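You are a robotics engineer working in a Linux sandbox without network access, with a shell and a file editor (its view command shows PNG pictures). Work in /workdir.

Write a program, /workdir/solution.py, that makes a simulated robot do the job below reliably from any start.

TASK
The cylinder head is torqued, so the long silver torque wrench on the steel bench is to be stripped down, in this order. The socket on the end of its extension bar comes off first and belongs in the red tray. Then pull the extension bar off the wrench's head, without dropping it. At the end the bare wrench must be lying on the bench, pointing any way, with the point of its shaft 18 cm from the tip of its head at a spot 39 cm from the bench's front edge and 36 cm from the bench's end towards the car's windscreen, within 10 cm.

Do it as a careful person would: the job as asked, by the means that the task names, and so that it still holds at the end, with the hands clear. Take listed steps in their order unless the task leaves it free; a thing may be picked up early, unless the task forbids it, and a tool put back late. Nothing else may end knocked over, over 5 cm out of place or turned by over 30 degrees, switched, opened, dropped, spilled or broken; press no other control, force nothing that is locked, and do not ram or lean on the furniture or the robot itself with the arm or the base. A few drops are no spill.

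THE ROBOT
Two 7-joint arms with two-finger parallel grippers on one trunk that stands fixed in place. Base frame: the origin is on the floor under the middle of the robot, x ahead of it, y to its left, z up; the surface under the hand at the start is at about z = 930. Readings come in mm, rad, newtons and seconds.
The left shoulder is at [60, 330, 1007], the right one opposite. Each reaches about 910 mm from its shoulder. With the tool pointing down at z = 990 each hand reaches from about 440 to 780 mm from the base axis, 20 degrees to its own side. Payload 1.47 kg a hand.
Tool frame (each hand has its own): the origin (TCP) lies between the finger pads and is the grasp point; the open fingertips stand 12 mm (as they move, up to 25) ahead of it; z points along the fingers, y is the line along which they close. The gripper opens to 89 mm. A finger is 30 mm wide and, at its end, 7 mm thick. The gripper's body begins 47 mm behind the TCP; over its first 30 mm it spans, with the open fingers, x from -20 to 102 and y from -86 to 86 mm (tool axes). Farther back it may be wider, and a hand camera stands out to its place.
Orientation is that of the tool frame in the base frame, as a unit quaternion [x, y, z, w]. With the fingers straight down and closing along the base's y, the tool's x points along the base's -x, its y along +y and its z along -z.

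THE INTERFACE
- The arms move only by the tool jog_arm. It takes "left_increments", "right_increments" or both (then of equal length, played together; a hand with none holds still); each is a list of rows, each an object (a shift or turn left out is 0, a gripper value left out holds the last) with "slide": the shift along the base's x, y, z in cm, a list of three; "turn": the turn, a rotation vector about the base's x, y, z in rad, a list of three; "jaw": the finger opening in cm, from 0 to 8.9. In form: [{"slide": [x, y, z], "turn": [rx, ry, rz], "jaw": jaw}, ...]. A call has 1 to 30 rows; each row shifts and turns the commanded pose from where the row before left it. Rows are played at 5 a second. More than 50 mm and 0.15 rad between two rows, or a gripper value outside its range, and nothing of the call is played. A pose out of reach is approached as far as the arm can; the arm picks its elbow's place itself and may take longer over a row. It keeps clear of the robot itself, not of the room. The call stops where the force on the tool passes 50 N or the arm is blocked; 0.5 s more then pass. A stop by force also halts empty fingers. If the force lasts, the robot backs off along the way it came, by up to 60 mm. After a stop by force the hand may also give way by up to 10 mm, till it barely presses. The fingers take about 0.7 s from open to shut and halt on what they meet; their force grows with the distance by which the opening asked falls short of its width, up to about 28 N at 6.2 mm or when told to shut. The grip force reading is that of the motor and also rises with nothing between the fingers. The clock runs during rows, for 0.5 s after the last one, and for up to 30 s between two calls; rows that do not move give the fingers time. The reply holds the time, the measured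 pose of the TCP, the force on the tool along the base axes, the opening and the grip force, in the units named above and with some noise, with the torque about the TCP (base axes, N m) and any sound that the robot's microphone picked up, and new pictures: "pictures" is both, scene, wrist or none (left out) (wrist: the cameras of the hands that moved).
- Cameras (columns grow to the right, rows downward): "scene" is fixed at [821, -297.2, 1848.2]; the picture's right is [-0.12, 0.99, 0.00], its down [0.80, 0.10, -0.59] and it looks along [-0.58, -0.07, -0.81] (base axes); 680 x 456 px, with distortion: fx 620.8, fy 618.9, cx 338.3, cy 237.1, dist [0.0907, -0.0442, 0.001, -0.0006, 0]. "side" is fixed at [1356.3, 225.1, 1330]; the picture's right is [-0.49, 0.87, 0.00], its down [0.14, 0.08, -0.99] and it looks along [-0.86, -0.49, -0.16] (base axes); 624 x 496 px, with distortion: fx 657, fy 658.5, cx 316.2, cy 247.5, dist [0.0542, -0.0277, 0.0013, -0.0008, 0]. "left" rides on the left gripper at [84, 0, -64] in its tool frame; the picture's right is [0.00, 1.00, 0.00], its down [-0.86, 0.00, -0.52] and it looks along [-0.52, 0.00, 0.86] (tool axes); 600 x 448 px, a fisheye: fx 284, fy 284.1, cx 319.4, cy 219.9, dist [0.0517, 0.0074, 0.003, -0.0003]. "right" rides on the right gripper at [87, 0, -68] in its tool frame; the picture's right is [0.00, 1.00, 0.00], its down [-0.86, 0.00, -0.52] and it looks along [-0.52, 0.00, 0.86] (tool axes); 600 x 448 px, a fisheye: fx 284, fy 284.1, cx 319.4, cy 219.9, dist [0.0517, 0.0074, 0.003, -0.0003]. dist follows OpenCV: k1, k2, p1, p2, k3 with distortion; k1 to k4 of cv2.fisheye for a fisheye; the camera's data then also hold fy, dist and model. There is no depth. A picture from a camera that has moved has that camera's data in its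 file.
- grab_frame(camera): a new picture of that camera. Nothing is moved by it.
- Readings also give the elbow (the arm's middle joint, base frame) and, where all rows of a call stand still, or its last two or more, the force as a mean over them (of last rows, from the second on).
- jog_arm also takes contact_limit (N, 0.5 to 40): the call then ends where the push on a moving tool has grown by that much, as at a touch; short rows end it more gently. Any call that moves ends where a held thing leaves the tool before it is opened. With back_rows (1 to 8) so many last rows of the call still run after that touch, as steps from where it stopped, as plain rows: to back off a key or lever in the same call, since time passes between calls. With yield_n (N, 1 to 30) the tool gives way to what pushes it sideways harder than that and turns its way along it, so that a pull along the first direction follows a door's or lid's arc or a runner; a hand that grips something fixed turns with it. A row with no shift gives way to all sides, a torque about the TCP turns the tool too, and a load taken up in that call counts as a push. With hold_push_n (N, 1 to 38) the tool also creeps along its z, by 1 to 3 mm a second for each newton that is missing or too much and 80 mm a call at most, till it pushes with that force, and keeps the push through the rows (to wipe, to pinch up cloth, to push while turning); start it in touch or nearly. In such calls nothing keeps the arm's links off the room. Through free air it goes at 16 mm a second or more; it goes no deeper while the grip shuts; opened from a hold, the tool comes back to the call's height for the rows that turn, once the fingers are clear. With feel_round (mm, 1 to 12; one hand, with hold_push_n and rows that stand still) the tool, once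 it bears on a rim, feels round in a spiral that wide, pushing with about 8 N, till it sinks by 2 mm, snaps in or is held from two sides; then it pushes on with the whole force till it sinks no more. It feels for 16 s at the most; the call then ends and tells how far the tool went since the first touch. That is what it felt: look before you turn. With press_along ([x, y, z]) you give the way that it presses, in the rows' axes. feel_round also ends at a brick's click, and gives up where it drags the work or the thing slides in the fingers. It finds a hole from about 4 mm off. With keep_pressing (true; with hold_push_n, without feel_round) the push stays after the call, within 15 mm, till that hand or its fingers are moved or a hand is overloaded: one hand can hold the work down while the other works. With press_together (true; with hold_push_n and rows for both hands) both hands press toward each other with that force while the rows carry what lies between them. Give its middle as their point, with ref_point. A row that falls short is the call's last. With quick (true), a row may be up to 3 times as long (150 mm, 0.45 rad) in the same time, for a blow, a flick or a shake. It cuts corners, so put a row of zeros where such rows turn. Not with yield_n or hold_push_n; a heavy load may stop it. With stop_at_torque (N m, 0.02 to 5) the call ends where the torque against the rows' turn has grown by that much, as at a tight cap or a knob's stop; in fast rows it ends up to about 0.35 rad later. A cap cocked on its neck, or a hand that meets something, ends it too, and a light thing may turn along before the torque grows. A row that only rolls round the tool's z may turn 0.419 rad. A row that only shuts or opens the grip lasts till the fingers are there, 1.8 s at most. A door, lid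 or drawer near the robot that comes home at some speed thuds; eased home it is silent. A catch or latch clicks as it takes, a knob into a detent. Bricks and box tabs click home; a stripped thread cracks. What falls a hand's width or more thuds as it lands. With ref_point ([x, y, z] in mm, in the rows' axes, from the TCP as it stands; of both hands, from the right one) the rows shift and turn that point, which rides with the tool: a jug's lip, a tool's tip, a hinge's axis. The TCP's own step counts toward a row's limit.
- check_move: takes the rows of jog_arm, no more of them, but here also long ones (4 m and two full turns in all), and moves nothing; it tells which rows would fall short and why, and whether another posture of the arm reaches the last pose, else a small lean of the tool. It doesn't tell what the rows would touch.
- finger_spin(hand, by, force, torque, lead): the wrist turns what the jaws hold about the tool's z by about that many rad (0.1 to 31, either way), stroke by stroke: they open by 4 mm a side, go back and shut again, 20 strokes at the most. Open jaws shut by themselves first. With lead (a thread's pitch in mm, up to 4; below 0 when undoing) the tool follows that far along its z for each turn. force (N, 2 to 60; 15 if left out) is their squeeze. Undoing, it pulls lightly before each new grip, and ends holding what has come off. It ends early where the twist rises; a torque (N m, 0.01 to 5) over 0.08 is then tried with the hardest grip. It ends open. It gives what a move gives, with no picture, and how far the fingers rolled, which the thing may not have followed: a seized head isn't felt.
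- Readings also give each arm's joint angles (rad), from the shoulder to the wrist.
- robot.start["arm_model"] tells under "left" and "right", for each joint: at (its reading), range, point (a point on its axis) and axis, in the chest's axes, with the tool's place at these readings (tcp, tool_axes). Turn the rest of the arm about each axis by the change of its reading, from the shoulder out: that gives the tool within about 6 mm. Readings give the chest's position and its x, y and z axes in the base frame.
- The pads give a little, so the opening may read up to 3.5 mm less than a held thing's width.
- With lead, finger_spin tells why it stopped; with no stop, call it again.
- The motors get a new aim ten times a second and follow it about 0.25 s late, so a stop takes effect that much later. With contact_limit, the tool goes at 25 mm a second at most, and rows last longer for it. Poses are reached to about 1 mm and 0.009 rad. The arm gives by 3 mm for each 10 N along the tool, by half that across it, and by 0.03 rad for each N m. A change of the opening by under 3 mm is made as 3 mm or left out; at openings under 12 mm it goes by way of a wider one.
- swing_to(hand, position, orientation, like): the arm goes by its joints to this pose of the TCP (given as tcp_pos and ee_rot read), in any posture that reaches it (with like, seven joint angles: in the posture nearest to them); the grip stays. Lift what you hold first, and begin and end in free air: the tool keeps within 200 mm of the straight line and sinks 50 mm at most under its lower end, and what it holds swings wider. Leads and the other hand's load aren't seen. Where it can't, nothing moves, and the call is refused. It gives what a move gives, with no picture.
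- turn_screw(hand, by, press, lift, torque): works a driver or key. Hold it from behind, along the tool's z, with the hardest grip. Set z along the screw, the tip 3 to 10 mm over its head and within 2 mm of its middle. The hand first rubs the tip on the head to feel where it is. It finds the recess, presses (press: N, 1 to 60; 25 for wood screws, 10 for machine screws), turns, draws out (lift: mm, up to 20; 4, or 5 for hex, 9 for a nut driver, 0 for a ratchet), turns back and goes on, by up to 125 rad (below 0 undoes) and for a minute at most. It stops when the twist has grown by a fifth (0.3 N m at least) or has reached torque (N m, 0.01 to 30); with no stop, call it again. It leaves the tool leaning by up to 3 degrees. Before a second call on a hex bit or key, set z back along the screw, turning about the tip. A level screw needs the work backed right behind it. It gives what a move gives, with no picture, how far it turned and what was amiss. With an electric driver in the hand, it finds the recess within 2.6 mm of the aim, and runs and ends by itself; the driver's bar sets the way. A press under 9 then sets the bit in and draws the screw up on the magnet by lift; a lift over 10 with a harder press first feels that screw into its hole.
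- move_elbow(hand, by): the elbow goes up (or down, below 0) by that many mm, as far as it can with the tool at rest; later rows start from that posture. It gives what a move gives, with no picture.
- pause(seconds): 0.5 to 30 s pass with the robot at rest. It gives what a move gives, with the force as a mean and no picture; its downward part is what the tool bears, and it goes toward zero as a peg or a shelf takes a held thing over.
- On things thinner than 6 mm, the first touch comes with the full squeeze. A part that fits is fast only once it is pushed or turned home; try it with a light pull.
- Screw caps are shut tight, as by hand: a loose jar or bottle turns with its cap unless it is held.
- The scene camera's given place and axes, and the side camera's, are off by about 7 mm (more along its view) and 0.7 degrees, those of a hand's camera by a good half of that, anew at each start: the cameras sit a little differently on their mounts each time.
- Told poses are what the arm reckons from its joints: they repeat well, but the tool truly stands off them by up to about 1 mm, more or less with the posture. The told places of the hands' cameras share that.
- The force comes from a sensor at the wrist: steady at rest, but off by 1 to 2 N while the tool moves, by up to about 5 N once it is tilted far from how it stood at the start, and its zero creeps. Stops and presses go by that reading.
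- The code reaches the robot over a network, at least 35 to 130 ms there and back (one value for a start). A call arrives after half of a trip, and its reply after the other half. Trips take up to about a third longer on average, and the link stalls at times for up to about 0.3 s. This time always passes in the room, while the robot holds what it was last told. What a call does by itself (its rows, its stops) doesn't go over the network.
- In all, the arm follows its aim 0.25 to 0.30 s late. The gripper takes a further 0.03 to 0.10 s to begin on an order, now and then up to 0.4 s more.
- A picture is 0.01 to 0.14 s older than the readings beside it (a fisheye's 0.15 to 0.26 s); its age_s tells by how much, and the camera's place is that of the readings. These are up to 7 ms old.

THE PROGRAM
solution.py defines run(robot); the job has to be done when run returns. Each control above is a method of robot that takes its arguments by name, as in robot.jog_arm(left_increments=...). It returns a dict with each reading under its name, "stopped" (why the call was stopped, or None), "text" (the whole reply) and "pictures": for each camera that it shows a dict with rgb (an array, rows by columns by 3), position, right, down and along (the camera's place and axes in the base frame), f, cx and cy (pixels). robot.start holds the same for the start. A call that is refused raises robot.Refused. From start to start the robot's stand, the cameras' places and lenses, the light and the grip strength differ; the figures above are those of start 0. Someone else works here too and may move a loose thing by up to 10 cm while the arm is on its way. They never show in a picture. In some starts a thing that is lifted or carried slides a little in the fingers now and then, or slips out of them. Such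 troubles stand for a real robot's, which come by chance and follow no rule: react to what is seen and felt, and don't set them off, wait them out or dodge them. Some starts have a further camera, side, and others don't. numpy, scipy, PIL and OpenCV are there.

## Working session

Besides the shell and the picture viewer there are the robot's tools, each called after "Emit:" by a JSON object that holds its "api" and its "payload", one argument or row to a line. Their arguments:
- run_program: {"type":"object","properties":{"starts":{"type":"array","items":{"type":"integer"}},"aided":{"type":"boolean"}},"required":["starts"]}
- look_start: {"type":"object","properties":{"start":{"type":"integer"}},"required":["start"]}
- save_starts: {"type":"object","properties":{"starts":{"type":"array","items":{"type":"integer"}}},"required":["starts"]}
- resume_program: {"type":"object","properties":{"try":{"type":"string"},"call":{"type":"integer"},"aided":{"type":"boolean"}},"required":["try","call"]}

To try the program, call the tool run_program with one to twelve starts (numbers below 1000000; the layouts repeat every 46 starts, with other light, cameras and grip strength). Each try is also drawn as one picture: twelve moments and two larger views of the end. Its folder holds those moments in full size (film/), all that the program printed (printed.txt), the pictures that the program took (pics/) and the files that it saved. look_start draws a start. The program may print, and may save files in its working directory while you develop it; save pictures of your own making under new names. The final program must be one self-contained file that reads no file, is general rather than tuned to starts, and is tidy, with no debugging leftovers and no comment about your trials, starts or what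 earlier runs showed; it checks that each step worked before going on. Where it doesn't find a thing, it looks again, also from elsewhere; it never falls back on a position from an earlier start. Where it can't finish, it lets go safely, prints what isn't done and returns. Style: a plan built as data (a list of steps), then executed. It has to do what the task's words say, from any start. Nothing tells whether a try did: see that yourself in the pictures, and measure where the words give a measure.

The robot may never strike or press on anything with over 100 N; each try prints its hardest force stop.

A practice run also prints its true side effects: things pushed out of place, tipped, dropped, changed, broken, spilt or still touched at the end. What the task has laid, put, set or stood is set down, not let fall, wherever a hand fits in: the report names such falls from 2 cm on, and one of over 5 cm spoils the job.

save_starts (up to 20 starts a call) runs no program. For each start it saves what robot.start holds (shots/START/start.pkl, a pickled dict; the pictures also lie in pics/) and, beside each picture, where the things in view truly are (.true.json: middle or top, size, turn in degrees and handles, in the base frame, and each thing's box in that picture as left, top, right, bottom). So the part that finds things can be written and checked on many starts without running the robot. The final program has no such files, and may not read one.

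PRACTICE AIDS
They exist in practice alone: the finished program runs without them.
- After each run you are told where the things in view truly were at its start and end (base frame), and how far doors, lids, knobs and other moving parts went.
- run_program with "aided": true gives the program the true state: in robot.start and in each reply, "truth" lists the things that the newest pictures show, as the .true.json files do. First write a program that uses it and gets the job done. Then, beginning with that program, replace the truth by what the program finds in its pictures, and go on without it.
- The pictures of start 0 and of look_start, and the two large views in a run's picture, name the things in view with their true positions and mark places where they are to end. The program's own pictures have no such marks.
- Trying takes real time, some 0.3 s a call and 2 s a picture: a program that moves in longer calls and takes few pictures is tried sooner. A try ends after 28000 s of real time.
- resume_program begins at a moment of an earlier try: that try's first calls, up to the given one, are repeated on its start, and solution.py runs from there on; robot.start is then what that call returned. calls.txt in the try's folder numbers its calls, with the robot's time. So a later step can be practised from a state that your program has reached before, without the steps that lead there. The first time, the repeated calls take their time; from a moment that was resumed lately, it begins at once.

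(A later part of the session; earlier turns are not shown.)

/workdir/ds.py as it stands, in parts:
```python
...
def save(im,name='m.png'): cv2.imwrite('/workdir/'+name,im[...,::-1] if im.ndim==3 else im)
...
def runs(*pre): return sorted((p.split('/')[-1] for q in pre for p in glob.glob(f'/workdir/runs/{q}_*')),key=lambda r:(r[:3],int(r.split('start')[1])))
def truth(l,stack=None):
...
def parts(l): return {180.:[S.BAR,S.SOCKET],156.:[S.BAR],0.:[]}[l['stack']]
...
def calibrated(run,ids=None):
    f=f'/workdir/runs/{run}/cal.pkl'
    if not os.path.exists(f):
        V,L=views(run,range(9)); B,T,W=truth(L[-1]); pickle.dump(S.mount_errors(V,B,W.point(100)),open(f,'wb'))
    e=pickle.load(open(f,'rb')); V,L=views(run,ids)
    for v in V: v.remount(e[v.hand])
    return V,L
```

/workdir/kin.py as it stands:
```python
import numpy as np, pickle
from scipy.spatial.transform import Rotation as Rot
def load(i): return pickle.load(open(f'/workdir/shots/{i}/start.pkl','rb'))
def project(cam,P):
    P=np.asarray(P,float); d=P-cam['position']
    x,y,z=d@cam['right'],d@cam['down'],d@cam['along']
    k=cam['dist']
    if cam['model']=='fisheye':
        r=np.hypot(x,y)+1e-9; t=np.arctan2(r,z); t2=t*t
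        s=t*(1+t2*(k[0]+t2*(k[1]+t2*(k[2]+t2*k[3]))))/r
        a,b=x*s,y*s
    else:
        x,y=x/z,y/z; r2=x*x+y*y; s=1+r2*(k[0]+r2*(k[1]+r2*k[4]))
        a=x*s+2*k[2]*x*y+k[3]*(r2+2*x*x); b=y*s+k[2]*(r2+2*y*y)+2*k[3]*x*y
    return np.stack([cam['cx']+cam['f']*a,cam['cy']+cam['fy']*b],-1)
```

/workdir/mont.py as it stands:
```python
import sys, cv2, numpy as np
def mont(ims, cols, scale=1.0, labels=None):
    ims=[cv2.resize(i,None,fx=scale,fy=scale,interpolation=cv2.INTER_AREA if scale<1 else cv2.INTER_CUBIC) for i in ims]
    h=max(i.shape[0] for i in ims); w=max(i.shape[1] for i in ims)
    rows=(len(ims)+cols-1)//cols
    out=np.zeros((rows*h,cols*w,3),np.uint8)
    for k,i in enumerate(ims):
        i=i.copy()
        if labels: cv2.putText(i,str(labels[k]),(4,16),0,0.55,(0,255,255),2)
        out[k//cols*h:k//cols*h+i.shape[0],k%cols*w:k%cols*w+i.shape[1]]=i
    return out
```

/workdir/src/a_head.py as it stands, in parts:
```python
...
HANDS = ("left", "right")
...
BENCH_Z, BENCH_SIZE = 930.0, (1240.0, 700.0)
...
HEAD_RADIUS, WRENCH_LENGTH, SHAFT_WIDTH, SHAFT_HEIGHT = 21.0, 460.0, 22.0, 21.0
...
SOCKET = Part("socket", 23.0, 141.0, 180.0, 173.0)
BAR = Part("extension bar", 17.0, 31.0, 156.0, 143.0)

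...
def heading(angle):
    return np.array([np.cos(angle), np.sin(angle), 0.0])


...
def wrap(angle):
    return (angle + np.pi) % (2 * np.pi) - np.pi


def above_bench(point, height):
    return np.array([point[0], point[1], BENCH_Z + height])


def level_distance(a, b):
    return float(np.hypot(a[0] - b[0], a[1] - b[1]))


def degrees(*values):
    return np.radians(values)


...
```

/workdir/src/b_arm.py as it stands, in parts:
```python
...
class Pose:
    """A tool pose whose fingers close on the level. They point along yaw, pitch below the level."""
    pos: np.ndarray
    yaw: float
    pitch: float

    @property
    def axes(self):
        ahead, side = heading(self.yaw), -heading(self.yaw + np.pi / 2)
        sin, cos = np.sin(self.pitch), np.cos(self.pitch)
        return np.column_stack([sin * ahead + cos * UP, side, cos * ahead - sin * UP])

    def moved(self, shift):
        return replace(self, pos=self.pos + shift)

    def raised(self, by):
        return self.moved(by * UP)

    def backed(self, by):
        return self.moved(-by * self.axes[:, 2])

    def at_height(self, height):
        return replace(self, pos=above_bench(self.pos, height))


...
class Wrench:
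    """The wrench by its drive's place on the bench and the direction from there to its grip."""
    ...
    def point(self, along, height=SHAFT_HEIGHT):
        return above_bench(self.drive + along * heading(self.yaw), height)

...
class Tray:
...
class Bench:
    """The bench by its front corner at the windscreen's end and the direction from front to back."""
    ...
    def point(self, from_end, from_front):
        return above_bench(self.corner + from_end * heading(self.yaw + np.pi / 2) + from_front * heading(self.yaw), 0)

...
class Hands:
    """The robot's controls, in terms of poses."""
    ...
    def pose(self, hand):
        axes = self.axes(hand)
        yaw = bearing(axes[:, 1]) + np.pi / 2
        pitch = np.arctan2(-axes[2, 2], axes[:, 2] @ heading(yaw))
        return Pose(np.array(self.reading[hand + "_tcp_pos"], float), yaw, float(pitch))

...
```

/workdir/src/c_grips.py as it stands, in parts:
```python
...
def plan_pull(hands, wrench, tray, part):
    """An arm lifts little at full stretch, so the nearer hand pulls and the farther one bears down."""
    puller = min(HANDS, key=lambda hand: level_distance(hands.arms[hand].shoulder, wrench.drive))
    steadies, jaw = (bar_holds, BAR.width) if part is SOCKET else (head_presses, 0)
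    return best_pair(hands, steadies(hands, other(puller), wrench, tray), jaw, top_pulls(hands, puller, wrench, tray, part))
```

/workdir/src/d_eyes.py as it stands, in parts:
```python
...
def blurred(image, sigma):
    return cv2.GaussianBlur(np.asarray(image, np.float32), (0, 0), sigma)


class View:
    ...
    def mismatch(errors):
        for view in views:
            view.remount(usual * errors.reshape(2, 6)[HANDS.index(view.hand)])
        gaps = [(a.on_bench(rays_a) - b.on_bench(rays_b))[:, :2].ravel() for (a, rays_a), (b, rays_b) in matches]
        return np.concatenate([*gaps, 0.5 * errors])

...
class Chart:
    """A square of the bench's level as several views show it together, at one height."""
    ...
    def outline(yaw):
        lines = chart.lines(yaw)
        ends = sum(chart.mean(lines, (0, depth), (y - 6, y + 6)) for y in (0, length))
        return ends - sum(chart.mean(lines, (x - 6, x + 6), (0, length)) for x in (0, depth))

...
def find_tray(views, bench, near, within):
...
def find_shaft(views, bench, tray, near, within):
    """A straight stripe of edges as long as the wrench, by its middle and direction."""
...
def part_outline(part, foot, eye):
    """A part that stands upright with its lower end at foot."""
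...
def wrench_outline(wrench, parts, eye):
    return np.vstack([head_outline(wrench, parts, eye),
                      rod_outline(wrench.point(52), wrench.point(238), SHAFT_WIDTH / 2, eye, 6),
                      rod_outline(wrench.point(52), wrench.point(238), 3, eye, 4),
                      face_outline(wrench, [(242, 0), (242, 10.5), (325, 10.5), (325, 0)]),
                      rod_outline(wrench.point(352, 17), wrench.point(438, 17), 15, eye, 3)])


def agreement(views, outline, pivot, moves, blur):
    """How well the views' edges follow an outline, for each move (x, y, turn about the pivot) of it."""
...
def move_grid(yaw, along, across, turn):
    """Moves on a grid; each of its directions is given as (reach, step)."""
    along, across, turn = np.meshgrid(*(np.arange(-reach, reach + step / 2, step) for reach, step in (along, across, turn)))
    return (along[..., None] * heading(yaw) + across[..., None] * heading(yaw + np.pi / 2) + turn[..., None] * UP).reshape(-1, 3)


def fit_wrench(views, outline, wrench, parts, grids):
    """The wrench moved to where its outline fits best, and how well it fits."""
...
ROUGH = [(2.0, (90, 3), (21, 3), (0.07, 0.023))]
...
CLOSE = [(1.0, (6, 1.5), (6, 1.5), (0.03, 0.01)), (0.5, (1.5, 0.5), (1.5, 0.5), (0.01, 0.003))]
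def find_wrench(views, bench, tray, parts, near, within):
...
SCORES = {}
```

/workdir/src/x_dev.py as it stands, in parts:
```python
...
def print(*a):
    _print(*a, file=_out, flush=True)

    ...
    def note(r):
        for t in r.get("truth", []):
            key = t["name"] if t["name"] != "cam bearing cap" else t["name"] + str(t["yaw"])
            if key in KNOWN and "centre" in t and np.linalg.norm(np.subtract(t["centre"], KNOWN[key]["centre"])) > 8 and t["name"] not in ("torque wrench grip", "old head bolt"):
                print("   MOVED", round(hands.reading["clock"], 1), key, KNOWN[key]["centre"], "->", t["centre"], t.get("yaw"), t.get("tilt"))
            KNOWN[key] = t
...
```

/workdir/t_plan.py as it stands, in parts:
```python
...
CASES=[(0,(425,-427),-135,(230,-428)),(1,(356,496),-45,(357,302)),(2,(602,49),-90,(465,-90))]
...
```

```bash
cd /workdir && cat src/d_eyes.py; cat ds.py build.sh
```

```text
# ---------------------------------------------------------------- seeing

def edges_of(light, typical):
    """Steps and thin lines as complex numbers: the size (0 to 1) is the strength, the angle twice the normal's."""
    dx, dy, dxx, dyy, dxy = (cv2.Sobel(light, cv2.CV_32F, *order) for order in ((1, 0), (0, 1), (2, 0), (0, 2), (1, 1)))
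    energy = ((dx + 1j * dy) / 8) ** 2 + 0.16 * (dxx - dyy + 2j * dxy) * (dxx + dyy)
    return energy / (np.abs(energy) + typical ** 2)


def blurred(image, sigma):
    return cv2.GaussianBlur(np.asarray(image, np.float32), (0, 0), sigma)


class View:
    """A wrist picture, with what the robot itself hides masked out."""

    def __init__(self, picture, hand, hands):
        self.hand = hand
        self.told = np.array([picture[key] for key in ("position", "right", "down", "along")], float)
        self.remount(np.zeros(6))
        self.focal, self.centre = np.array([[picture["f"], picture["fy"]], [picture["cx"], picture["cy"]]])
        self.lens = np.array([*picture["dist"][::-1], 1.0])
        rgb = blurred(picture["rgb"], 0.8) + 10
        self.light = np.log(rgb.mean(2))
        self.redness = np.log(rgb[..., 0] / rgb[..., 1:].max(2))
        self.seen = self.unhidden(hands)
        self.edges = edges_of(self.light, 0.06)

    def remount(self, error):
        """Allow for the camera's shift and turn on its mount, given in its own axes."""
        self.position = self.told[0] + error[:3] @ self.told[1:]
        self.axes = Rotation.from_rotvec(error[3:]).as_matrix() @ self.told[1:]

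    def on_bench(self, rays):
        """Where rays, given in the camera's axes, meet the bench."""
        rays = rays @ self.axes
        return self.position + rays * (BENCH_Z - self.position[2]) / rays[:, 2:]

    def bent(self, angle):
        return angle * np.polyval(self.lens, angle ** 2)

    def project(self, points):
        local = (points - self.position) @ self.axes.T
        aside = np.hypot(local[..., 0], local[..., 1]) + 1e-6
        angle = np.minimum(np.arctan2(aside, local[..., 2]), 1.6)
        return self.centre + self.focal * local[..., :2] * (self.bent(angle) / aside)[..., None]

    def unhidden(self, hands):
        rows, columns = self.light.shape
        pixels = (np.stack(np.meshgrid(np.arange(1.5, columns, 4), np.arange(1.5, rows, 4)), -1) - self.centre) / self.focal
        aside, angles = np.linalg.norm(pixels, axis=2, keepdims=True), np.linspace(0, 1.6, 50)
        angle = np.interp(aside, self.bent(angles), angles)
        rays = np.concatenate([np.sin(angle) * pixels / aside, np.cos(angle)], 2) @ self.axes
        hidden = angle[..., 0] > 1.06
        for hand in HANDS:
            pose = hands.pose(hand)
            for box in hand_boxes(hands.width(hand)) + [[-4], [4]] - (self.position - pose.pos) @ pose.axes:
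                reach = box[:, None, None] / (rays @ pose.axes + 1e-9)
                enters, leaves = reach.min(0).max(2), reach.max(0).min(2)
                hidden |= (0 < enters) & (enters < leaves)
            for ball in hands.arms[hand].balls(hands.joints(hand))[6:]:
                offset = ball[:3] - self.position
                hidden |= rays @ offset > np.sqrt(max(offset @ offset - (ball[3] + 10) ** 2, 0))
        seen = cv2.resize(np.float32(~hidden), (columns, rows), interpolation=cv2.INTER_NEAREST)
        return cv2.erode(seen, np.ones((7, 7)), borderValue=0)

    def sample(self, image, points):
        """The image's values at a table of points."""
        return cv2.remap(image, self.project(points).astype(np.float32), None, cv2.INTER_LINEAR)


def level_grid(middle, size, height, step):
    run = np.arange(-size / 2, size / 2 + 1, step)
    return above_bench(middle, height) + np.stack([*np.meshgrid(run, run), np.zeros((len(run),) * 2)], -1)


def mount_errors(views, bench, middle):
    """How each hand's camera sits on its mount: so that all views agree on the bench's mottling."""
    step, sheets, matches = 2.0, [], []
    points = level_grid(middle, 900, 0, step)
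    for view in views:
        light = view.sample(view.light, points)
        detail = blurred(light, 1.2) - blurred(light, 6)
        sheet = np.uint8(np.clip(128 + 40 * detail / np.sqrt(blurred(detail ** 2, 8) + 1e-5), 0, 255))
        steep = np.linalg.norm(points - view.position, axis=2) < 1.6 * (view.position[2] - BENCH_Z)
        usable = (view.sample(view.seen, points) > 0.99) & steep & (bench.inset(points) > 0) & (blurred(detail ** 2, 3) < 0.01)
        sheets.append((view, sheet, cv2.erode(np.uint8(usable), np.ones((21, 21)), borderValue=0)))
    for (a, sheet_a, usable_a), (b, sheet_b, usable_b) in combinations(sheets, 2):
        here = 16 * np.argwhere((usable_a & usable_b)[::16, ::16])[:, ::-1].astype(np.float32)
        if len(here):
            there = cv2.calcOpticalFlowPyrLK(sheet_a, sheet_b, here, None, winSize=(31, 31), maxLevel=2)[0]
            back = cv2.calcOpticalFlowPyrLK(sheet_b, sheet_a, there, None, winSize=(31, 31), maxLevel=2)[0]
            sure = (np.linalg.norm(back - here, axis=1) < 0.5) & (np.linalg.norm(there - here, axis=1) < 15)
            matches.append([(view, (points[0, 0] + step * np.pad(place[sure], ((0, 0), (0, 1))) - view.position) @ view.axes.T)
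                            for view, place in ((a, here), (b, there))])
    usual = np.array([3.0] * 3 + [0.007] * 3)

    def mismatch(errors):
        for view in views:
            view.remount(usual * errors.reshape(2, 6)[HANDS.index(view.hand)])
        gaps = [(a.on_bench(rays_a) - b.on_bench(rays_b))[:, :2].ravel() for (a, rays_a), (b, rays_b) in matches]
        return np.concatenate([*gaps, 0.5 * errors])

    fit = optimize.least_squares(mismatch, np.zeros(12), loss="soft_l1")
    fit = optimize.least_squares(mismatch, fit.x, loss="cauchy")
    SCORES['cal'] = (len(fit.fun) // 2, float(np.median(np.abs(mismatch(np.zeros(12))))), float(np.median(np.abs(mismatch(fit.x)))))
    return dict(zip(HANDS, usual * fit.x.reshape(2, 6)))


class Chart:
    """A square of the bench's level as several views show it together, at one height."""

    def __init__(self, views, middle, size, height, step):
        self.step, self.points = step, level_grid(middle, size, height, step)
        weights = edges = busy = red = 0.0
        for view in views:
            steepness = (view.position[2] - BENCH_Z - height) / np.linalg.norm(view.position - self.points, axis=2)
            weight = (view.sample(view.seen, self.points) > 0.99) * steepness ** 2
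            own = edges_of(view.sample(view.light, self.points), 0.025 * step)
            weights += weight
            edges += weight * own
            busy += weight * np.abs(own) ** 2
            red += weight * np.clip((view.sample(view.redness, self.points) - 0.12) / 0.15, 0, 1)
        self.seen = np.float32(weights > 0.15)
        self.edges, self.busy, self.red = (layer / (weights + 0.05) for layer in (edges, busy, red))

    def turned(self, image, yaw):
        """The image with its rows along yaw."""
        middle = (np.array(image.shape) - 1) / 2
        return cv2.warpAffine(np.float32(image), cv2.getRotationMatrix2D(middle, np.degrees(yaw), 1), image.shape)

    def lines(self, yaw):
        """How much each place shows an edge along yaw, and not across it; turned likewise."""
        return self.turned(-(self.edges * np.exp(-2j * yaw)).real, yaw)

    def mean(self, image, along, across):
        """For each place of a turned image, the mean over a rectangle given by its offsets in mm."""
        (left, right), (top, bottom) = (np.round(np.divide(span, self.step)).astype(int) for span in (along, across))
        whole = cv2.boxFilter(image, -1, (right - left + 1, bottom - top + 1), anchor=(0, 0), borderType=cv2.BORDER_CONSTANT)
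        return cv2.warpAffine(whole, np.float32([[1, 0, -left], [0, 1, -top]]), image.shape, flags=cv2.INTER_NEAREST)

    def best(self, yaws, score):
        """The highest score over all places and yaws, with its place and yaw."""
        found = (-np.inf, None, None)
        for yaw in yaws:
            _, value, _, place = cv2.minMaxLoc(score(yaw))
            if value > found[0]:
                along, across = self.step * (np.array(place) - (len(self.points) - 1) / 2)
                found = (value, self.points.mean((0, 1)) + along * heading(yaw) + across * heading(yaw + np.pi / 2), yaw)
        return found


def find_bench(views):
    """The top's outline. Seen from the front, which faces the robot, the windscreen's end is on the right."""
    chart, (length, depth) = Chart(views, (450, 0), 2600, 0, 6.0), BENCH_SIZE

    def outline(yaw):
        lines = chart.lines(yaw)
        ends = sum(chart.mean(lines, (0, depth), (y - 6, y + 6)) for y in (0, length))
        return ends - sum(chart.mean(lines, (x - 6, x + 6), (0, length)) for x in (0, depth))

    score, corner, yaw = chart.best(np.radians(np.arange(-90, 90)), outline)
    SCORES['bench'] = score
    return Bench(corner, yaw) if score > 0.0 else None


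def find_tray(views, bench, near, within):
    chart = Chart(views, near, 2 * within + 250, TRAY_RIM - 4, 4.0)
    red = (2 * chart.red * (bench.inset(chart.points) > -30) - 1) * chart.seen

    def rectangle(yaw):
        image, halves = chart.turned(red, yaw), [np.divide(TRAY_SIZE, 2) + margin for margin in (-2, 2, 24)]
        inside, rim, wider = (chart.mean(image, (-a, a), (-b, b)) for a, b in halves)
        return inside - (wider * halves[2].prod() - rim * halves[1].prod()) / (halves[2].prod() - halves[1].prod())

    score, middle, yaw = chart.best(np.radians(np.arange(0, 180, 4)), rectangle)
    SCORES['tray'] = score
    return Tray(above_bench(middle, 0), yaw) if score > 0.0 else None


def find_shaft(views, bench, tray, near, within):
    """A straight stripe of edges as long as the wrench, by its middle and direction."""
    chart, half = Chart(views, near, 2 * within + WRENCH_LENGTH + 100, SHAFT_HEIGHT, 4.0), (WRENCH_LENGTH + HEAD_RADIUS) / 2
    chart.edges *= (bench.inset(chart.points) > 18) & (tray.inset(chart.points) < -10)
    cuts = np.linspace(-half, half, 5)

    def stripe(yaw):
        lines = chart.lines(yaw)
        beside = np.maximum(chart.mean(lines, (-50, 50), (-56, -32)), chart.mean(lines, (-50, 50), (32, 56)))
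        lines = chart.mean(lines, (0, 0), (-12, 12)) - np.maximum(beside, 0)
        parts = np.array([chart.mean(lines, span, (0, 0)) for span in zip(cuts, cuts[1:])])
        return parts.mean(0) + parts.min(0)

    score, middle, yaw = chart.best(np.radians(np.arange(0, 180, 2)), stripe)
    SCORES['shaft'] = score
    return (middle, yaw) if score > 0.0 else None


# An outline has a row for each of its points: the place, the tangent, and +1 for an edge or -1 for none.

def line_outline(start, end, count, sign=1):
    places = start + (end - start) * (np.arange(count)[:, None] + 0.5) / count
    return np.column_stack([places, np.tile([*unit(end - start), sign], (count, 1))])


def rod_outline(start, end, radius, eye, count):
    side = radius * unit(np.cross(end - start, start - eye))
    return np.vstack([line_outline(start + way, end + way, count) for way in (side, -side)])


def ring_outline(middle, radius, angles):
    return np.array([[*(middle + radius * heading(angle)), *heading(angle + np.pi / 2), 1] for angle in angles])


def part_outline(part, foot, eye):
    """A part that stands upright with its lower end at foot."""
    top, all_round = foot + (part.top - part.foot) * UP, np.radians(np.arange(0, 360, 20))
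    if part is SOCKET:
        return np.vstack([rod_outline(foot, top, part.width / 2, eye, 6), ring_outline(top, part.width / 2, all_round),
                          ring_outline(top, 9, all_round)])
    return np.vstack([rod_outline(foot, foot + 24 * UP, 12, eye, 3),
                      rod_outline(foot + 32 * UP, top - 16 * UP, part.width / 2, eye, 12)])


def face_outline(wrench, corners):
    """A flat face on top of the wrench, by the corners (along, across) of one of its halves."""
    lines = [line_outline(wrench.point(corners[0][0] + 12, BAR.foot), wrench.point(corners[-1][0] - 8, BAR.foot), 6, -1)]
    for side in heading(wrench.yaw + np.pi / 2) * [[1], [-1]]:
        points = [wrench.point(along, BAR.foot) + across * side for along, across in corners]
        lines += [line_outline(a, b, 2 + int(np.linalg.norm(b - a) / 16)) for a, b in zip(points, points[1:])]
    return np.vstack(lines)


def head_outline(wrench, parts, eye):
    return np.vstack([ring_outline(wrench.point(0, BAR.foot), 19, wrench.yaw + np.radians(np.arange(90, 271, 15))),
                      face_outline(wrench, [(3, 19), (32, 13.5), (48, 8.5), (48, 0)]),
                      *(part_outline(part, wrench.point(0, part.foot), eye) for part in parts)])


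def wrench_outline(wrench, parts, eye):
    return np.vstack([head_outline(wrench, parts, eye),
                      rod_outline(wrench.point(52), wrench.point(238), SHAFT_WIDTH / 2, eye, 6),
                      rod_outline(wrench.point(52), wrench.point(238), 3, eye, 4),
                      face_outline(wrench, [(242, 0), (242, 10.5), (325, 10.5), (325, 0)]),
                      rod_outline(wrench.point(352, 17), wrench.point(438, 17), 15, eye, 3)])


def agreement(views, outline, pivot, moves, blur):
    """How well the views' edges follow an outline, for each move (x, y, turn about the pivot) of it."""
    total, count = 0.0, 0.0
    for view in views:
        points, tangents, signs = np.hsplit(outline(view.position), [3, 6])
        running = (view.project(points + tangents) - view.project(points)) @ [1, 1j]
        normal, weight = -signs[:, 0] * np.exp(2j * np.angle(running)), np.minimum(np.abs(running), 1.0)
        spread = max(blur * view.focal[0] / np.linalg.norm(pivot - view.position), 0.3)
        layers = blurred(np.dstack([view.edges.real, view.edges.imag, view.seen]) * view.seen[..., None], spread)
        found = view.sample(layers, points + moves[:, None] * [1, 1, 0] + moves[:, None, 2:] * np.cross(UP, points - pivot))
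        total += (found[..., 0] * normal.real + found[..., 1] * normal.imag) @ weight
        count += found[..., 2] @ weight + 0.2 * weight.sum()
    return total / count


def move_grid(yaw, along, across, turn):
    """Moves on a grid; each of its directions is given as (reach, step)."""
    along, across, turn = np.meshgrid(*(np.arange(-reach, reach + step / 2, step) for reach, step in (along, across, turn)))
    return (along[..., None] * heading(yaw) + across[..., None] * heading(yaw + np.pi / 2) + turn[..., None] * UP).reshape(-1, 3)


def fit_wrench(views, outline, wrench, parts, grids):
    """The wrench moved to where its outline fits best, and how well it fits."""
    for blur, *grid in grids:
        moves = move_grid(wrench.yaw, *grid)
        scores = agreement(views, lambda eye: outline(wrench, parts, eye), wrench.drive, moves, blur)
        move = moves[scores.argmax()]
        wrench = Wrench(wrench.drive + move * [1, 1, 0], wrench.yaw + move[2])
    return scores.max(), wrench


ROUGH = [(2.0, (90, 3), (21, 3), (0.07, 0.023))]
AROUND = [(1.5, (110, 2.5), (110, 2.5), (0, 1)), (0.5, (2.5, 0.5), (2.5, 0.5), (0, 1))]
CLOSE = [(1.0, (6, 1.5), (6, 1.5), (0.03, 0.01)), (0.5, (1.5, 0.5), (1.5, 0.5), (0.01, 0.003))]


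def find_wrench(views, bench, tray, parts, near, within):
    shaft = find_shaft(views, bench, tray, near, within)
    if shaft is None:
        return None
    middle, yaw = shaft
    guesses = [Wrench(above_bench(middle - (WRENCH_LENGTH / 2 + 10) * heading(way), 0), way) for way in (yaw, yaw + np.pi)]
    fits = [fit_wrench(views, wrench_outline, guess, parts, ROUGH + CLOSE) for guess in guesses]
    SCORES['fits'] = sorted(round(f[0], 2) for f in fits)
    score, wrench = max(fits, key=lambda fit: fit[0])
    return wrench if score > 0 else None

SCORES = {}
import pickle,glob,numpy as np,cv2
from mont import mont
def logs(run): return [pickle.load(open(f,'rb')) for f in sorted(glob.glob(f'/workdir/runs/{run}/log*.pkl'))]
def save(im,name='m.png'): cv2.imwrite('/workdir/'+name,im[...,::-1] if im.ndim==3 else im)
import types, solution as S
from kin import load
_H={}
def hands_for(run,l):
    n=int(run.split('start')[1])
    if n not in _H: _H[n]=S.Hands(types.SimpleNamespace(start=load(n if n<34 else 0)))
    _H[n].reading=l['reading']; return _H[n]
def views(run,ids=None):
    L=logs(run)
    if ids is not None: L=[L[k] for k in ids]
    return [S.View(l['pic'],l['hand'],hands_for(run,l)) for l in L],L
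def runs(*pre): return sorted((p.split('/')[-1] for q in pre for p in glob.glob(f'/workdir/runs/{q}_*')),key=lambda r:(r[:3],int(r.split('start')[1])))
def truth(l,stack=None):
    K=l['truth']; m=K['steel bench middle']; yaw=np.radians(m['yaw']+90)
    bench=S.Bench(np.array(m['top'])-390*S.heading(yaw)-360*S.heading(yaw+np.pi/2),yaw)
    tray=S.Tray(S.above_bench(K['red tray']['centre'],0),np.radians(K['red tray']['yaw']))
    bar,body=np.array(K['extension bar']['centre']),np.array(K['torque wrench']['centre'])
    if l['stack']==0:
        y=np.radians(K['torque wrench']['yaw']); w=S.Wrench(S.above_bench(body-154*S.heading(y),0),y)
    else: w=S.Wrench(S.above_bench(bar,0),S.bearing(body-bar))
    return bench,tray,w
def parts(l): return {180.:[S.BAR,S.SOCKET],156.:[S.BAR],0.:[]}[l['stack']]
def overlay(v,l,w,ps,zoom=3,half=100,at=None):
    c=v.project(w.point(20,60) if at is None else at).round().astype(int)
    im=cv2.getRectSubPix(l['pic']['rgb'],(2*half,2*half),(float(c[0])-.5,float(c[1])-.5))
    im=cv2.resize(np.clip(im*1.5,0,255).astype(np.uint8),None,fx=zoom,fy=zoom,interpolation=cv2.INTER_CUBIC)
    for p in v.project(S.wrench_outline(w,ps,v.position)[:,:3]):
        cv2.circle(im,((p-c+half+.5)*zoom).round().astype(int),1,(0,255,0),-1)
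    return im
import os
def calibrated(run,ids=None):
    f=f'/workdir/runs/{run}/cal.pkl'
    if not os.path.exists(f):
        V,L=views(run,range(9)); B,T,W=truth(L[-1]); pickle.dump(S.mount_errors(V,B,W.point(100)),open(f,'wb'))
    e=pickle.load(open(f,'rb')); V,L=views(run,ids)
    for v in V: v.remount(e[v.hand])
    return V,L
#!/bin/sh
cd /workdir
cat src/a_head.py src/b_arm.py src/c_grips.py $(ls src/d_eyes.py 2>/dev/null) src/e_job.py $( [ -n "$1" ] && echo src/x_$1.py ) > solution.py
```

```bash
cd /workdir && cat t_coarse.py t_fit.py t_cal.py t_plan.py; ls runs | tr '\n' ' '
```

```text
from ds import *
import time,sys
np.set_printoptions(precision=1,suppress=True)
for r in runs(*sys.argv[1:]):
    V,L=views(r,range(6)); B,T,W=truth(L[-1]); t=time.time()
    b=S.find_bench(V); t1=time.time()
    tr=S.find_tray(V,b,b.point(620,350),650); t2=time.time()
    m,y=S.find_shaft(V,b,tr,b.point(620,350),450); t3=time.time()
    d=m-W.point(210)
    print(r,'bench',(b.spot-B.spot)[:2],round(np.degrees(b.yaw-B.yaw),1),'tray',(tr.middle-T.middle)[:2],round(np.degrees(S.wrap(2*(tr.yaw-T.yaw))/2)),'shaft',round(d@S.heading(W.yaw)),round(d@S.heading(W.yaw+np.pi/2)),round(np.degrees(S.wrap(2*(y-W.yaw))/2),1),{k:round(v,2) for k,v in S.SCORES.items()},np.array([t1-t,t2-t1,t3-t2]))
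from ds import *
import time,sys
np.set_printoptions(precision=1,suppress=True,linewidth=200)
def err(w,W):
    d=w.drive-W.drive; return '%4.1f %4.1f %4.1f'%(d@S.heading(W.yaw),d@S.heading(W.yaw+np.pi/2),np.degrees(S.wrap(w.yaw-W.yaw)))
for r in runs(*sys.argv[1:]):
    V,L=calibrated(r); out=[]
    V0,_=views(r,range(6)); B,T,W=truth(L[5]); S.mount_errors(V0,B,W.point(100))
    sets=[(V0,L[5],450)]+[(V[a:b],L[b-1],150) for a,b in ((6,9),(15,18),(25,26)) if b<=len(V)]
    t=time.time()
    for vs,l,within in sets:
        B,T,W=truth(l)
        w=S.find_wrench(vs,B,T,parts(l),W.point(210)+[30,-20,0],within)
        out.append(f"{err(w,W)} {S.SCORES['shaft']:.2f} {S.SCORES['fits'][1]:.2f}/{S.SCORES['fits'][0]:.2f}")
    for k in (9,18):
        W=truth(L[k])[2]; sc,w=S.fit_wrench([V[k]],S.head_outline,S.Wrench(W.drive+[20,-11,0],W.yaw),parts(L[k]),S.AROUND)
        out.append(f"{err(w,W)[:9]} {sc:.2f}")
    print(r[9:].ljust(2),round(time.time()-t),' |'.join(out))
from ds import *
import time,sys
np.set_printoptions(precision=1,suppress=True,linewidth=200)
ims=[]
for r in runs(*sys.argv[1:]):
    V,L=views(r,list(range(10))+[15,16,17]); B,T,W=truth(L[-1]); t=time.time()
    e=S.mount_errors(V[:9],B,W.point(100)); t=time.time()-t; sc=S.SCORES['cal']
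    h=V[6].hand
    e2=S.mount_errors(V[:6]+V[10:],B,W.point(100))
    f=lambda e:np.r_[e[:3],np.degrees(e[3:])]
    print(r,round(t,1),np.round(sc,2),h,f(e[h]),f(e2[h]),'other',f(e[S.other(h)]))
    for v in V: v.remount(e[v.hand])
    ims.append(overlay(V[9],L[9],truth(L[9])[2],parts(L[9]),3,60,W.point(0,120)))
save(mont(ims,5))
from solution import *
from kin import load
import time, types
np.set_printoptions(precision=2,suppress=True,linewidth=170)
def show(hands,w,r,part):
    cost,st,pu=r
    if st is None: print('   none'); return
    f=lambda g:(g.hand,np.degrees([wrap(g.pose.yaw-hands.arms[g.hand].azimuth(w.drive)),g.pose.pitch,g.pose.yaw]).round(),round(g.cost,2),g.postures[-1])
    print('  ',round(cost,2),*f(st),'|',*f(pu),'gap',round(grips_gap(hands,st,BAR.width if part is SOCKET else 0,pu)))
CASES=[(0,(425,-427),-135,(230,-428)),(1,(356,496),-45,(357,302)),(2,(602,49),-90,(465,-90))]
if __name__=='__main__':
  for i,bar,yaw,tr in CASES:
    hands=Hands(types.SimpleNamespace(start=load(i)))
    w=Wrench(above_bench(bar,0),np.radians(yaw)); tray=Tray(above_bench(tr,0),np.radians(yaw))
    for part in (SOCKET,BAR):
        t=time.time(); r=plan_pull(hands,w,tray,part); print(i,part.name,round(time.time()-t,1)); show(hands,w,r,part)
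003_start2 004_start2 005_start0 005_start1 005_start2 006_start1 007_start0 007_start1 007_start2 008_start10 008_start11 008_start12 008_start13 008_start14 008_start3 008_start4 008_start5 008_start6 008_start7 008_start8 008_start9 009_start5 010_start5 
```

```bash
cd /workdir && sed -i 's/BAR = Part("extension bar", 17.0, 31.0, 156.0, 143.0)/BAR = Part("extension bar", 17.0, 31.0, 156.0, 125.0)/' src/a_head.py && ./build.sh && cat > t_plan2.py <<'E'
from t_plan import *
import sys
from multiprocessing import Pool
def one(a):
    (i,bar,yaw,tr),dx,dy=a
    hands=Hands(types.SimpleNamespace(start=load(i)))
    w=Wrench(above_bench(np.add(bar,(dx,dy)),0),np.radians(yaw)); tray=Tray(above_bench(tr,0),np.radians(yaw))
    out=[]
    for part in (SOCKET,BAR):
        c,st,pu=plan_pull(hands,w,tray,part)
        out.append('  none          ' if st is None else '%4.1f p%3d y%3d s%2d'%(c,round(np.degrees(pu.pose.pitch)),round(np.degrees(wrap(4*(pu.pose.yaw-w.yaw))/4)),round(np.degrees(st.pose.pitch))))
    d=sorted(round(level_distance(hands.arms[h].shoulder,w.drive)) for h in HANDS)
    return f'{i} {dx:4d} {dy:4d} {d} '+' | '.join(out)
if __name__=='__main__':
    offs=[(0,0)]+[(int(r*np.cos(a)),int(r*np.sin(a))) for r in (50,100) for a in np.radians(np.arange(0,360,45))]
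    with Pool(4) as p:
        for s in p.map(one,[(c,dx,dy) for c in CASES for dx,dy in offs]): print(s)
E
nproc; time OMP_NUM_THREADS=1 python t_plan2.py
```

```text
2
0    0    0 [378, 840]  0.1 p 90 y-45 s 4 |  1.3 p102 y-30 s26
0   50    0 [426, 863]  0.1 p 90 y-43 s 9 |  0.9 p102 y-28 s26
0   35   35 [405, 825]  0.1 p 90 y 21 s 4 |  0.3 p102 y-39 s26
0    0   50 [368, 796]  0.1 p 90 y 23 s 9 |  0.6 p102 y-37 s26
0  -35   35 [336, 794]  0.1 p 90 y 19 s 9 |  1.4 p102 y-41 s26
0  -50    0 [330, 820]  0.1 p 90 y 28 s 4 |  2.7 p102 y-17 s31
0  -35  -35 [355, 858]  0.1 p 90 y 38 s 4 |  3.5 p102 y-22 s31
0    0  -50 [393, 886]  0.4 p 90 y-22 s 4 |  6.0 p102 y-37 s26
0   35  -35 [421, 887]  0.5 p 90 y-18 s 4 |  2.6 p102 y-33 s26
0  100    0 [475, 888]  0.6 p 90 y 18 s 4 |  5.7 p 90 y-27 s26
0   70   70 [436, 813]  0.1 p 90 y 26 s 4 |  0.9 p102 y -4 s26
0    0  100 [365, 752]  0.1 p 90 y 15 s 9 |  0.3 p102 y-30 s26
0  -70   70 [296, 748]  0.1 p 90 y 25 s 4 |  1.6 p102 y-35 s26
0 -100    0 [282, 802]  0.1 p 90 y 10 s 9 |  5.9 p114 y-35 s31
0  -70  -70 [339, 878]  0.2 p 90 y 31 s 4 |  3.3 p102 y-29 s26
0    0 -100 [415, 931]   none           |   none          
0   70  -70 [466, 934]   none           |   none          
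1    0    0 [339, 878]  0.3 p 90 y 44 s 9 |  1.5 p102 y-16 s31
1   50    0 [384, 896]  1.2 p 90 y-34 s 4 |  1.0 p102 y 41 s26
1   35   35 [387, 923]   none           |  2.5 p114 y-44 s26
1    0   50 [366, 925]   none           |  2.7 p102 y-39 s26
1  -35   35 [329, 900]  1.6 p 90 y-22 s 4 |  0.4 p102 y-37 s26
1  -50    0 [297, 862]  0.1 p 90 y-41 s 9 |  0.4 p102 y-41 s26
1  -35  -35 [292, 833]  0.1 p 90 y-33 s 9 |  0.9 p102 y-18 s26
1    0  -50 [318, 831]  0.1 p 90 y-39 s 9 |  0.3 p102 y-39 s26
1   35  -35 [356, 858]  0.1 p 90 y-38 s 9 |  0.7 p102 y-38 s26
1  100    0 [429, 916]  5.6 p 90 y 38 s 9 |  2.1 p114 y-37 s26
1   70   70 [436, 968]   none           |   none          
1    0  100 [398, 972]   none           |   none          
1  -70   70 [327, 924]   none           |  2.2 p102 y-29 s26
1 -100    0 [257, 849]  0.2 p 90 y -5 s 4 |  0.6 p102 y-20 s26
1  -70  -70 [246, 789]  0.1 p 90 y-22 s 9 |  0.5 p102 y-37 s26
1    0 -100 [303, 784]  0.1 p 90 y-17 s 9 |  0.9 p102 y -2 s31
1   70  -70 [378, 840]  0.1 p 90 y 45 s 9 |  0.4 p102 y-30 s26
2    0    0 [610, 661]  1.0 p 50 y  3 s 4 |  0.3 p 66 y 33 s26
2   50    0 [655, 703]  1.5 p 50 y 20 s 4 |  0.4 p 50 y 20 s26
2   35   35 [627, 710]  1.6 p 50 y 22 s 4 |  0.4 p 58 y 22 s26
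2    0   50 [589, 691]  1.2 p 58 y  7 s 4 |  0.3 p 66 y 22 s26
2  -35   35 [563, 654]  0.3 p 78 y-26 s 4 |  0.3 p 66 y 19 s26
2  -50    0 [567, 621]  0.4 p 78 y-30 s 4 |  0.3 p 66 y 15 s26
2  -35  -35 [597, 613]  1.1 p 50 y -2 s 4 |  0.3 p 66 y 28 s26
2    0  -50 [634, 635]  0.3 p 50 y-14 s 4 |   none          
2   35  -35 [658, 672]  1.5 p 50 y 16 s 4 |  0.4 p 50 y 16 s26
2  100    0 [701, 745]  3.0 p 50 y 36 s 4 |  1.3 p 50 y 36 s26
2   70   70 [647, 759]  1.5 p 50 y 26 s 4 |  0.6 p 50 y 26 s26
2    0  100 [571, 723]  0.6 p 78 y-18 s 4 |  0.3 p 66 y 27 s26
2  -70   70 [517, 651]  0.1 p 78 y -9 s 4 |  0.3 p102 y 21 s26
2 -100    0 [524, 582]  0.1 p 78 y-17 s 4 |  0.4 p102 y 13 s26
2  -70  -70 [564, 588]  0.1 p 66 y-27 s 4 |   none          
2    0 -100 [610, 662]  0.2 p 58 y-18 s 4 |   none          
2   70  -70 [685, 705]  1.0 p 50 y-33 s 4 |   none          
real	0m40.230s
user	1m15.794s
sys	0m0.133s
```

```bash
cd /workdir && cat > t_parts.py <<'E'
from ds import *
import sys
np.set_printoptions(precision=2,suppress=True,linewidth=200)
def ps(V,w,part):
    return S.agreement(V,lambda eye:S.part_outline(part,w.point(0,part.foot),eye),w.drive,S.move_grid(0,(2,1),(2,1),(0,1)),0.5).max()
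for r in runs(*sys.argv[1:]):
    V,L=calibrated(r); out=[]
    for a,b in ((6,9),(15,18),(25,26)):
        if b>len(V): continue
        B,T,W=truth(L[b-1])
        w=S.find_wrench(V[a:b],B,T,[S.BAR,S.SOCKET],W.point(210),150)
        out.append('%.2f %.2f (%.0f)'%(ps(V[a:b],w,S.SOCKET),ps(V[a:b],w,S.BAR),S.level_distance(w.drive,W.drive)))
    for k in (9,18):
        W=truth(L[k])[2]; g=S.Wrench(W.drive+[20,-11,0],W.yaw)
        sc,w=S.fit_wrench(V[k:k+2],S.wrench_outline,g,parts(L[k]),S.AROUND)
        out.append('ready %.2f (%.1f)'%(sc,S.level_distance(w.drive,W.drive)))
        # wrong by a turn
        o=[]
        for t in (5,15):
            g=S.Wrench(W.point(154,0)-154*S.heading(W.yaw+np.radians(t)),W.yaw+np.radians(t))
            sc,w=S.fit_wrench(V[k:k+2],S.wrench_outline,g,parts(L[k]),S.AROUND); o.append('%.2f/%.0f'%(sc,S.level_distance(w.drive,g.drive)))
        out.append(' '.join(o))
    print(r[9:].ljust(2),' | '.join(out))
E
time python t_parts.py 007 008
```

```text
0  0.67 0.50 (1) | 0.27 0.54 (0) | 0.00 0.27 (570) | ready 0.49 (0.6) | 0.44/13 0.37/41 | ready 0.50 (0.5) | 0.36/12 0.23/38
1  0.63 0.43 (1) | 0.24 0.45 (2) | 0.00 0.00 (569) | ready 0.49 (1.7) | 0.43/13 0.36/39 | ready 0.44 (2.6) | 0.32/10 0.23/37
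2  0.65 0.33 (2) | 0.00 0.00 (568) | ready 0.44 (1.6) | 0.36/14 0.33/40 | ready 0.40 (1.6) | 0.33/15 0.21/41
3  0.62 0.53 (1) | 0.16 0.54 (1) | 0.58 0.24 (65) | ready 0.50 (0.8) | 0.43/11 0.36/39 | ready 0.50 (2.2) | 0.38/11 0.24/37
4  0.63 0.46 (1) | 0.29 0.52 (2) | 0.00 0.00 (570) | ready 0.43 (1.9) | 0.37/14 0.31/41 | ready 0.45 (3.0) | 0.32/11 0.23/40
5  0.67 0.34 (2) | 0.00 0.00 (568) | 0.57 0.36 (75) | ready 0.48 (3.0) | 0.39/16 0.35/43 | ready 0.44 (2.3) | 0.37/14 0.25/41
6  0.68 0.53 (0) | 0.20 0.51 (2) | 0.00 0.20 (571) | ready 0.44 (1.8) | 0.39/15 0.31/41 | ready 0.48 (1.7) | 0.36/11 0.21/38
7  0.62 0.46 (0) | 0.25 0.50 (2) | 0.03 0.07 (4) | ready 0.48 (2.0) | 0.42/15 0.36/42 | ready 0.41 (2.4) | 0.33/14 0.25/39
8  0.65 0.29 (4) | 0.00 0.00 (572) | 0.04 0.04 (10) | ready 0.44 (3.1) | 0.36/15 0.32/41 | ready 0.42 (2.8) | 0.36/15 0.23/43
9  0.65 0.51 (1) | 0.28 0.54 (1) | 0.00 0.23 (570) | ready 0.43 (1.1) | 0.38/14 0.31/40 | ready 0.45 (1.2) | 0.37/10 0.23/37
10 0.63 0.51 (1) | 0.31 0.45 (3) | 0.00 0.00 (567) | ready 0.46 (0.9) | 0.39/13 0.33/40 | ready 0.45 (2.4) | 0.33/11 0.24/40
11 0.66 0.34 (2) | 0.00 0.00 (569) | 0.18 0.02 (4) | ready 0.39 (1.1) | 0.31/14 0.28/40 | ready 0.39 (3.8) | 0.31/14 0.20/42
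12 0.63 0.46 (1) | 0.29 0.47 (1) | 0.01 0.03 (3) | ready 0.47 (1.1) | 0.42/13 0.35/39 | ready 0.48 (1.9) | 0.36/11 0.23/36
13 0.66 0.47 (1) | 0.33 0.46 (2) | 0.00 0.00 (569) | ready 0.56 (1.0) | 0.50/14 0.41/41 | ready 0.50 (1.7) | 0.33/11 0.25/39
14 0.65 0.35 (2) | 0.00 0.00 (569) | 0.58 0.29 (75) | ready 0.49 (2.4) | 0.41/16 0.36/42 | ready 0.42 (1.0) | 0.36/14 0.24/40
real	1m12.228s
user	1m46.755s
sys	0m3.260s
```

```bash
cd /workdir && python - <<'E'
import re
p='src/d_eyes.py'; s=open(p).read()
s=s.replace("""    SCORES['cal'] = (len(fit.fun) // 2, float(np.median(np.abs(mismatch(np.zeros(12))))), float(np.median(np.abs(mismatch(fit.x)))))
""","""    mismatch(fit.x)
""")
s=s.replace("""    SCORES['bench'] = score
    return Bench(corner, yaw) if score > 0.0 else None""","""    note('bench', score)
    return Bench(corner, yaw) if score > 0.6 else None""")
s=s.replace("""    SCORES['tray'] = score
    return Tray(above_bench(middle, 0), yaw) if score > 0.0 else None""","""    note('tray', score)
    return Tray(above_bench(middle, 0), yaw) if score > 0.7 else None""")
s=s.replace("""    SCORES['shaft'] = score
    return (middle, yaw) if score > 0.0 else None""","""    note('shaft', score)
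    return (middle, yaw) if score > 0.35 else None""")
s=s[:s.index("def find_wrench(")]+'''def find_wrench(views, bench, tray, parts, last=None):
    """The wrench anywhere on the bench, or else near where it last lay and pointing about the same way."""
    near, within = (bench.middle, BENCH_SIZE[0] / 2 - 150) if last is None else (last.point(WRENCH_LENGTH / 2), 150)
    shaft = find_shaft(views, bench, tray, near, within)
    if shaft is None:
        return None
    middle, yaw = shaft
    ways = [way for way in (yaw, yaw + np.pi) if last is None or np.cos(way - last.yaw) >= 0]
    guesses = [Wrench(above_bench(middle - (WRENCH_LENGTH / 2 + 10) * heading(way), 0), way) for way in ways]
    score, wrench = max((fit_wrench(views, guess, parts, ROUGH + CLOSE) for guess in guesses), key=lambda fit: fit[0])
    note('wrench', score, wrench.drive[:2], np.degrees(wrap(wrench.yaw)))
    return wrench if score > 0.15 else None


def still_mounted(views, wrench, part):
    foot, moves = wrench.point(0, part.foot), move_grid(0, (4, 1), (4, 1), (0, 1))
    score = agreement(views, lambda eye: part_outline(part, foot, eye), foot, moves, 0.5).max()
    note('mounted', part.name, score)
    return score > (0.47 if part is SOCKET else 0.2)


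def find_clutter(views, middle, size):
    """Points of the bench's level that are taken by something, or are not in view."""
    chart = Chart(views, middle, size, 6, 3.0)
    taken = (blurred(chart.busy, 2) > 0.3) | (chart.seen == 0)
    return chart.points[::2, ::2][taken[::2, ::2]]
'''
s=s.replace("def fit_wrench(views, outline, wrench, parts, grids):","def fit_wrench(views, wrench, parts, grids):").replace("lambda eye: outline(wrench, parts, eye), wrench.drive","lambda eye: wrench_outline(wrench, parts, eye), wrench.drive")
open(p,'w').write(s)
p='src/b_arm.py'; s=open(p).read()
s=s.replace('''    @property
    def spot(self):''','''    @property
    def middle(self):
        return self.point(*np.divide(BENCH_SIZE, 2))

    @property
    def spot(self):''')
open(p,'w').write(s)
E
./build.sh; cat > t_parts.py <<'E'
from ds import *
import sys
np.set_printoptions(precision=2,suppress=True,linewidth=200)
N={}
S.note=lambda k,*a:N.__setitem__(k,a)
for r in runs(*sys.argv[1:]):
    V,L=calibrated(r); out=[]
    for a,b,top in ((6,9,2),(15,18,2),(15,18,1),(25,26,1)):
        if b>len(V): continue
        B,T,W=truth(L[b-1]); ps=[S.BAR,S.SOCKET][:top]
        w=S.find_wrench(V[a:b],B,T,ps[:-1],W)
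        S.still_mounted(V[a:b],w,ps[-1])
        out.append('%.2f %.2f (%.0f)'%(N['wrench'][0],N['mounted'][1],S.level_distance(w.drive,W.drive)))
    B,T,W=truth(L[5]); w=S.find_wrench(V[:6],B,T,[S.BAR,S.SOCKET]); out.append('survey %.2f %.2f (%.0f)'%(N['shaft'][0],N['wrench'][0],S.level_distance(w.drive,W.drive)))
    print(r[9:].ljust(2),' | '.join(out))
E
time python t_parts.py 007 008
```

```text
0  0.50 0.67 (1) | 0.49 0.27 (0) | 0.50 0.56 (2) | 0.54 0.02 (2) | survey 1.00 0.43 (1)
1  0.40 0.62 (3) | 0.40 0.24 (2) | 0.40 0.45 (2) | 0.44 0.04 (4) | survey 1.04 0.37 (3)
2  0.38 0.65 (1) | 0.40 0.04 (2) | 0.39 0.45 (1) | survey 1.08 0.46 (2)
3  0.50 0.62 (1) | 0.48 0.17 (1) | 0.50 0.56 (3) | 0.52 0.04 (3) | survey 0.97 0.44 (0)
4  0.48 0.62 (1) | 0.46 0.29 (2) | 0.47 0.49 (5) | 0.50 0.03 (5) | survey 1.04 0.38 (4)
5  0.40 0.67 (3) | 0.42 0.04 (3) | 0.42 0.46 (3) | 0.51 0.02 (3) | survey 1.01 0.49 (2)
6  0.51 0.67 (0) | 0.49 0.20 (1) | 0.50 0.52 (2) | 0.53 0.02 (2) | survey 1.03 0.44 (1)
7  0.48 0.61 (1) | 0.47 0.24 (1) | 0.47 0.50 (1) | 0.50 0.09 (4) | survey 0.99 0.36 (2)
8  0.37 0.64 (3) | 0.41 0.08 (5) | 0.40 0.46 (4) | 0.48 0.05 (4) | survey 1.07 0.48 (4)
9  0.49 0.64 (1) | 0.47 0.27 (2) | 0.48 0.54 (3) | 0.54 0.03 (2) | survey 1.00 0.43 (2)
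10 0.45 0.62 (1) | 0.42 0.30 (1) | 0.43 0.51 (4) | 0.49 0.04 (1) | survey 1.06 0.38 (1)
11 0.37 0.65 (0) | 0.41 0.06 (1) | 0.41 0.40 (5) | 0.48 0.03 (3) | survey 1.13 0.46 (1)
12 0.48 0.63 (1) | 0.47 0.29 (1) | 0.50 0.49 (4) | 0.52 0.05 (2) | survey 1.01 0.43 (0)
13 0.46 0.65 (3) | 0.45 0.33 (1) | 0.46 0.49 (4) | 0.47 0.08 (4) | survey 0.95 0.37 (2)
14 0.39 0.65 (1) | 0.42 0.04 (1) | 0.42 0.40 (2) | 0.51 0.04 (1) | survey 1.05 0.47 (2)
real	1m12.863s
user	1m40.645s
sys	0m4.857s
```

```bash
cd /workdir && cat > t_tray.py <<'E'
from ds import *
import sys
np.set_printoptions(precision=2,suppress=True,linewidth=200)
N={}
S.note=lambda k,*a:N.__setitem__(k,a)
ims=[]
for r in runs(*sys.argv[1:]):
    V,L=calibrated(r); out=[]
    for k in (13,14):
        B,T,W=truth(L[k]); t=S.find_tray([V[k]],B,T.middle+[40,-30,0],150)
        out.append('%.2f (%s)'%(N['tray'][0],'-' if t is None else round(S.level_distance(t.middle,T.middle))))
    print(r[9:].ljust(2),' | '.join(out))
    if int(r.split('start')[1])<3: ims+=[L[13]['pic']['rgb'],L[14]['pic']['rgb']]
save(mont(ims,2))
E
time python t_tray.py 007 008
```

```text
0  1.41 (1) | 1.64 (1)
1  1.41 (4) | 1.64 (4)
2  0.64 (-) | 1.47 (2)
3  1.38 (1) | 1.56 (1)
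4  1.37 (2) | 1.64 (4)
5  0.61 (-) | 1.46 (2)
6  1.42 (1) | 1.59 (1)
7  1.39 (2) | 1.64 (4)
8  0.62 (-) | 1.45 (2)
9  1.37 (1) | 1.57 (1)
10 1.35 (2) | 1.64 (2)
11 0.68 (-) | 1.55 (2)
12 1.38 (1) | 1.62 (1)
13 1.38 (2) | 1.63 (2)
14 0.67 (-) | 1.55 (2)
real	0m25.815s
user	0m25.676s
sys	0m0.348s
```

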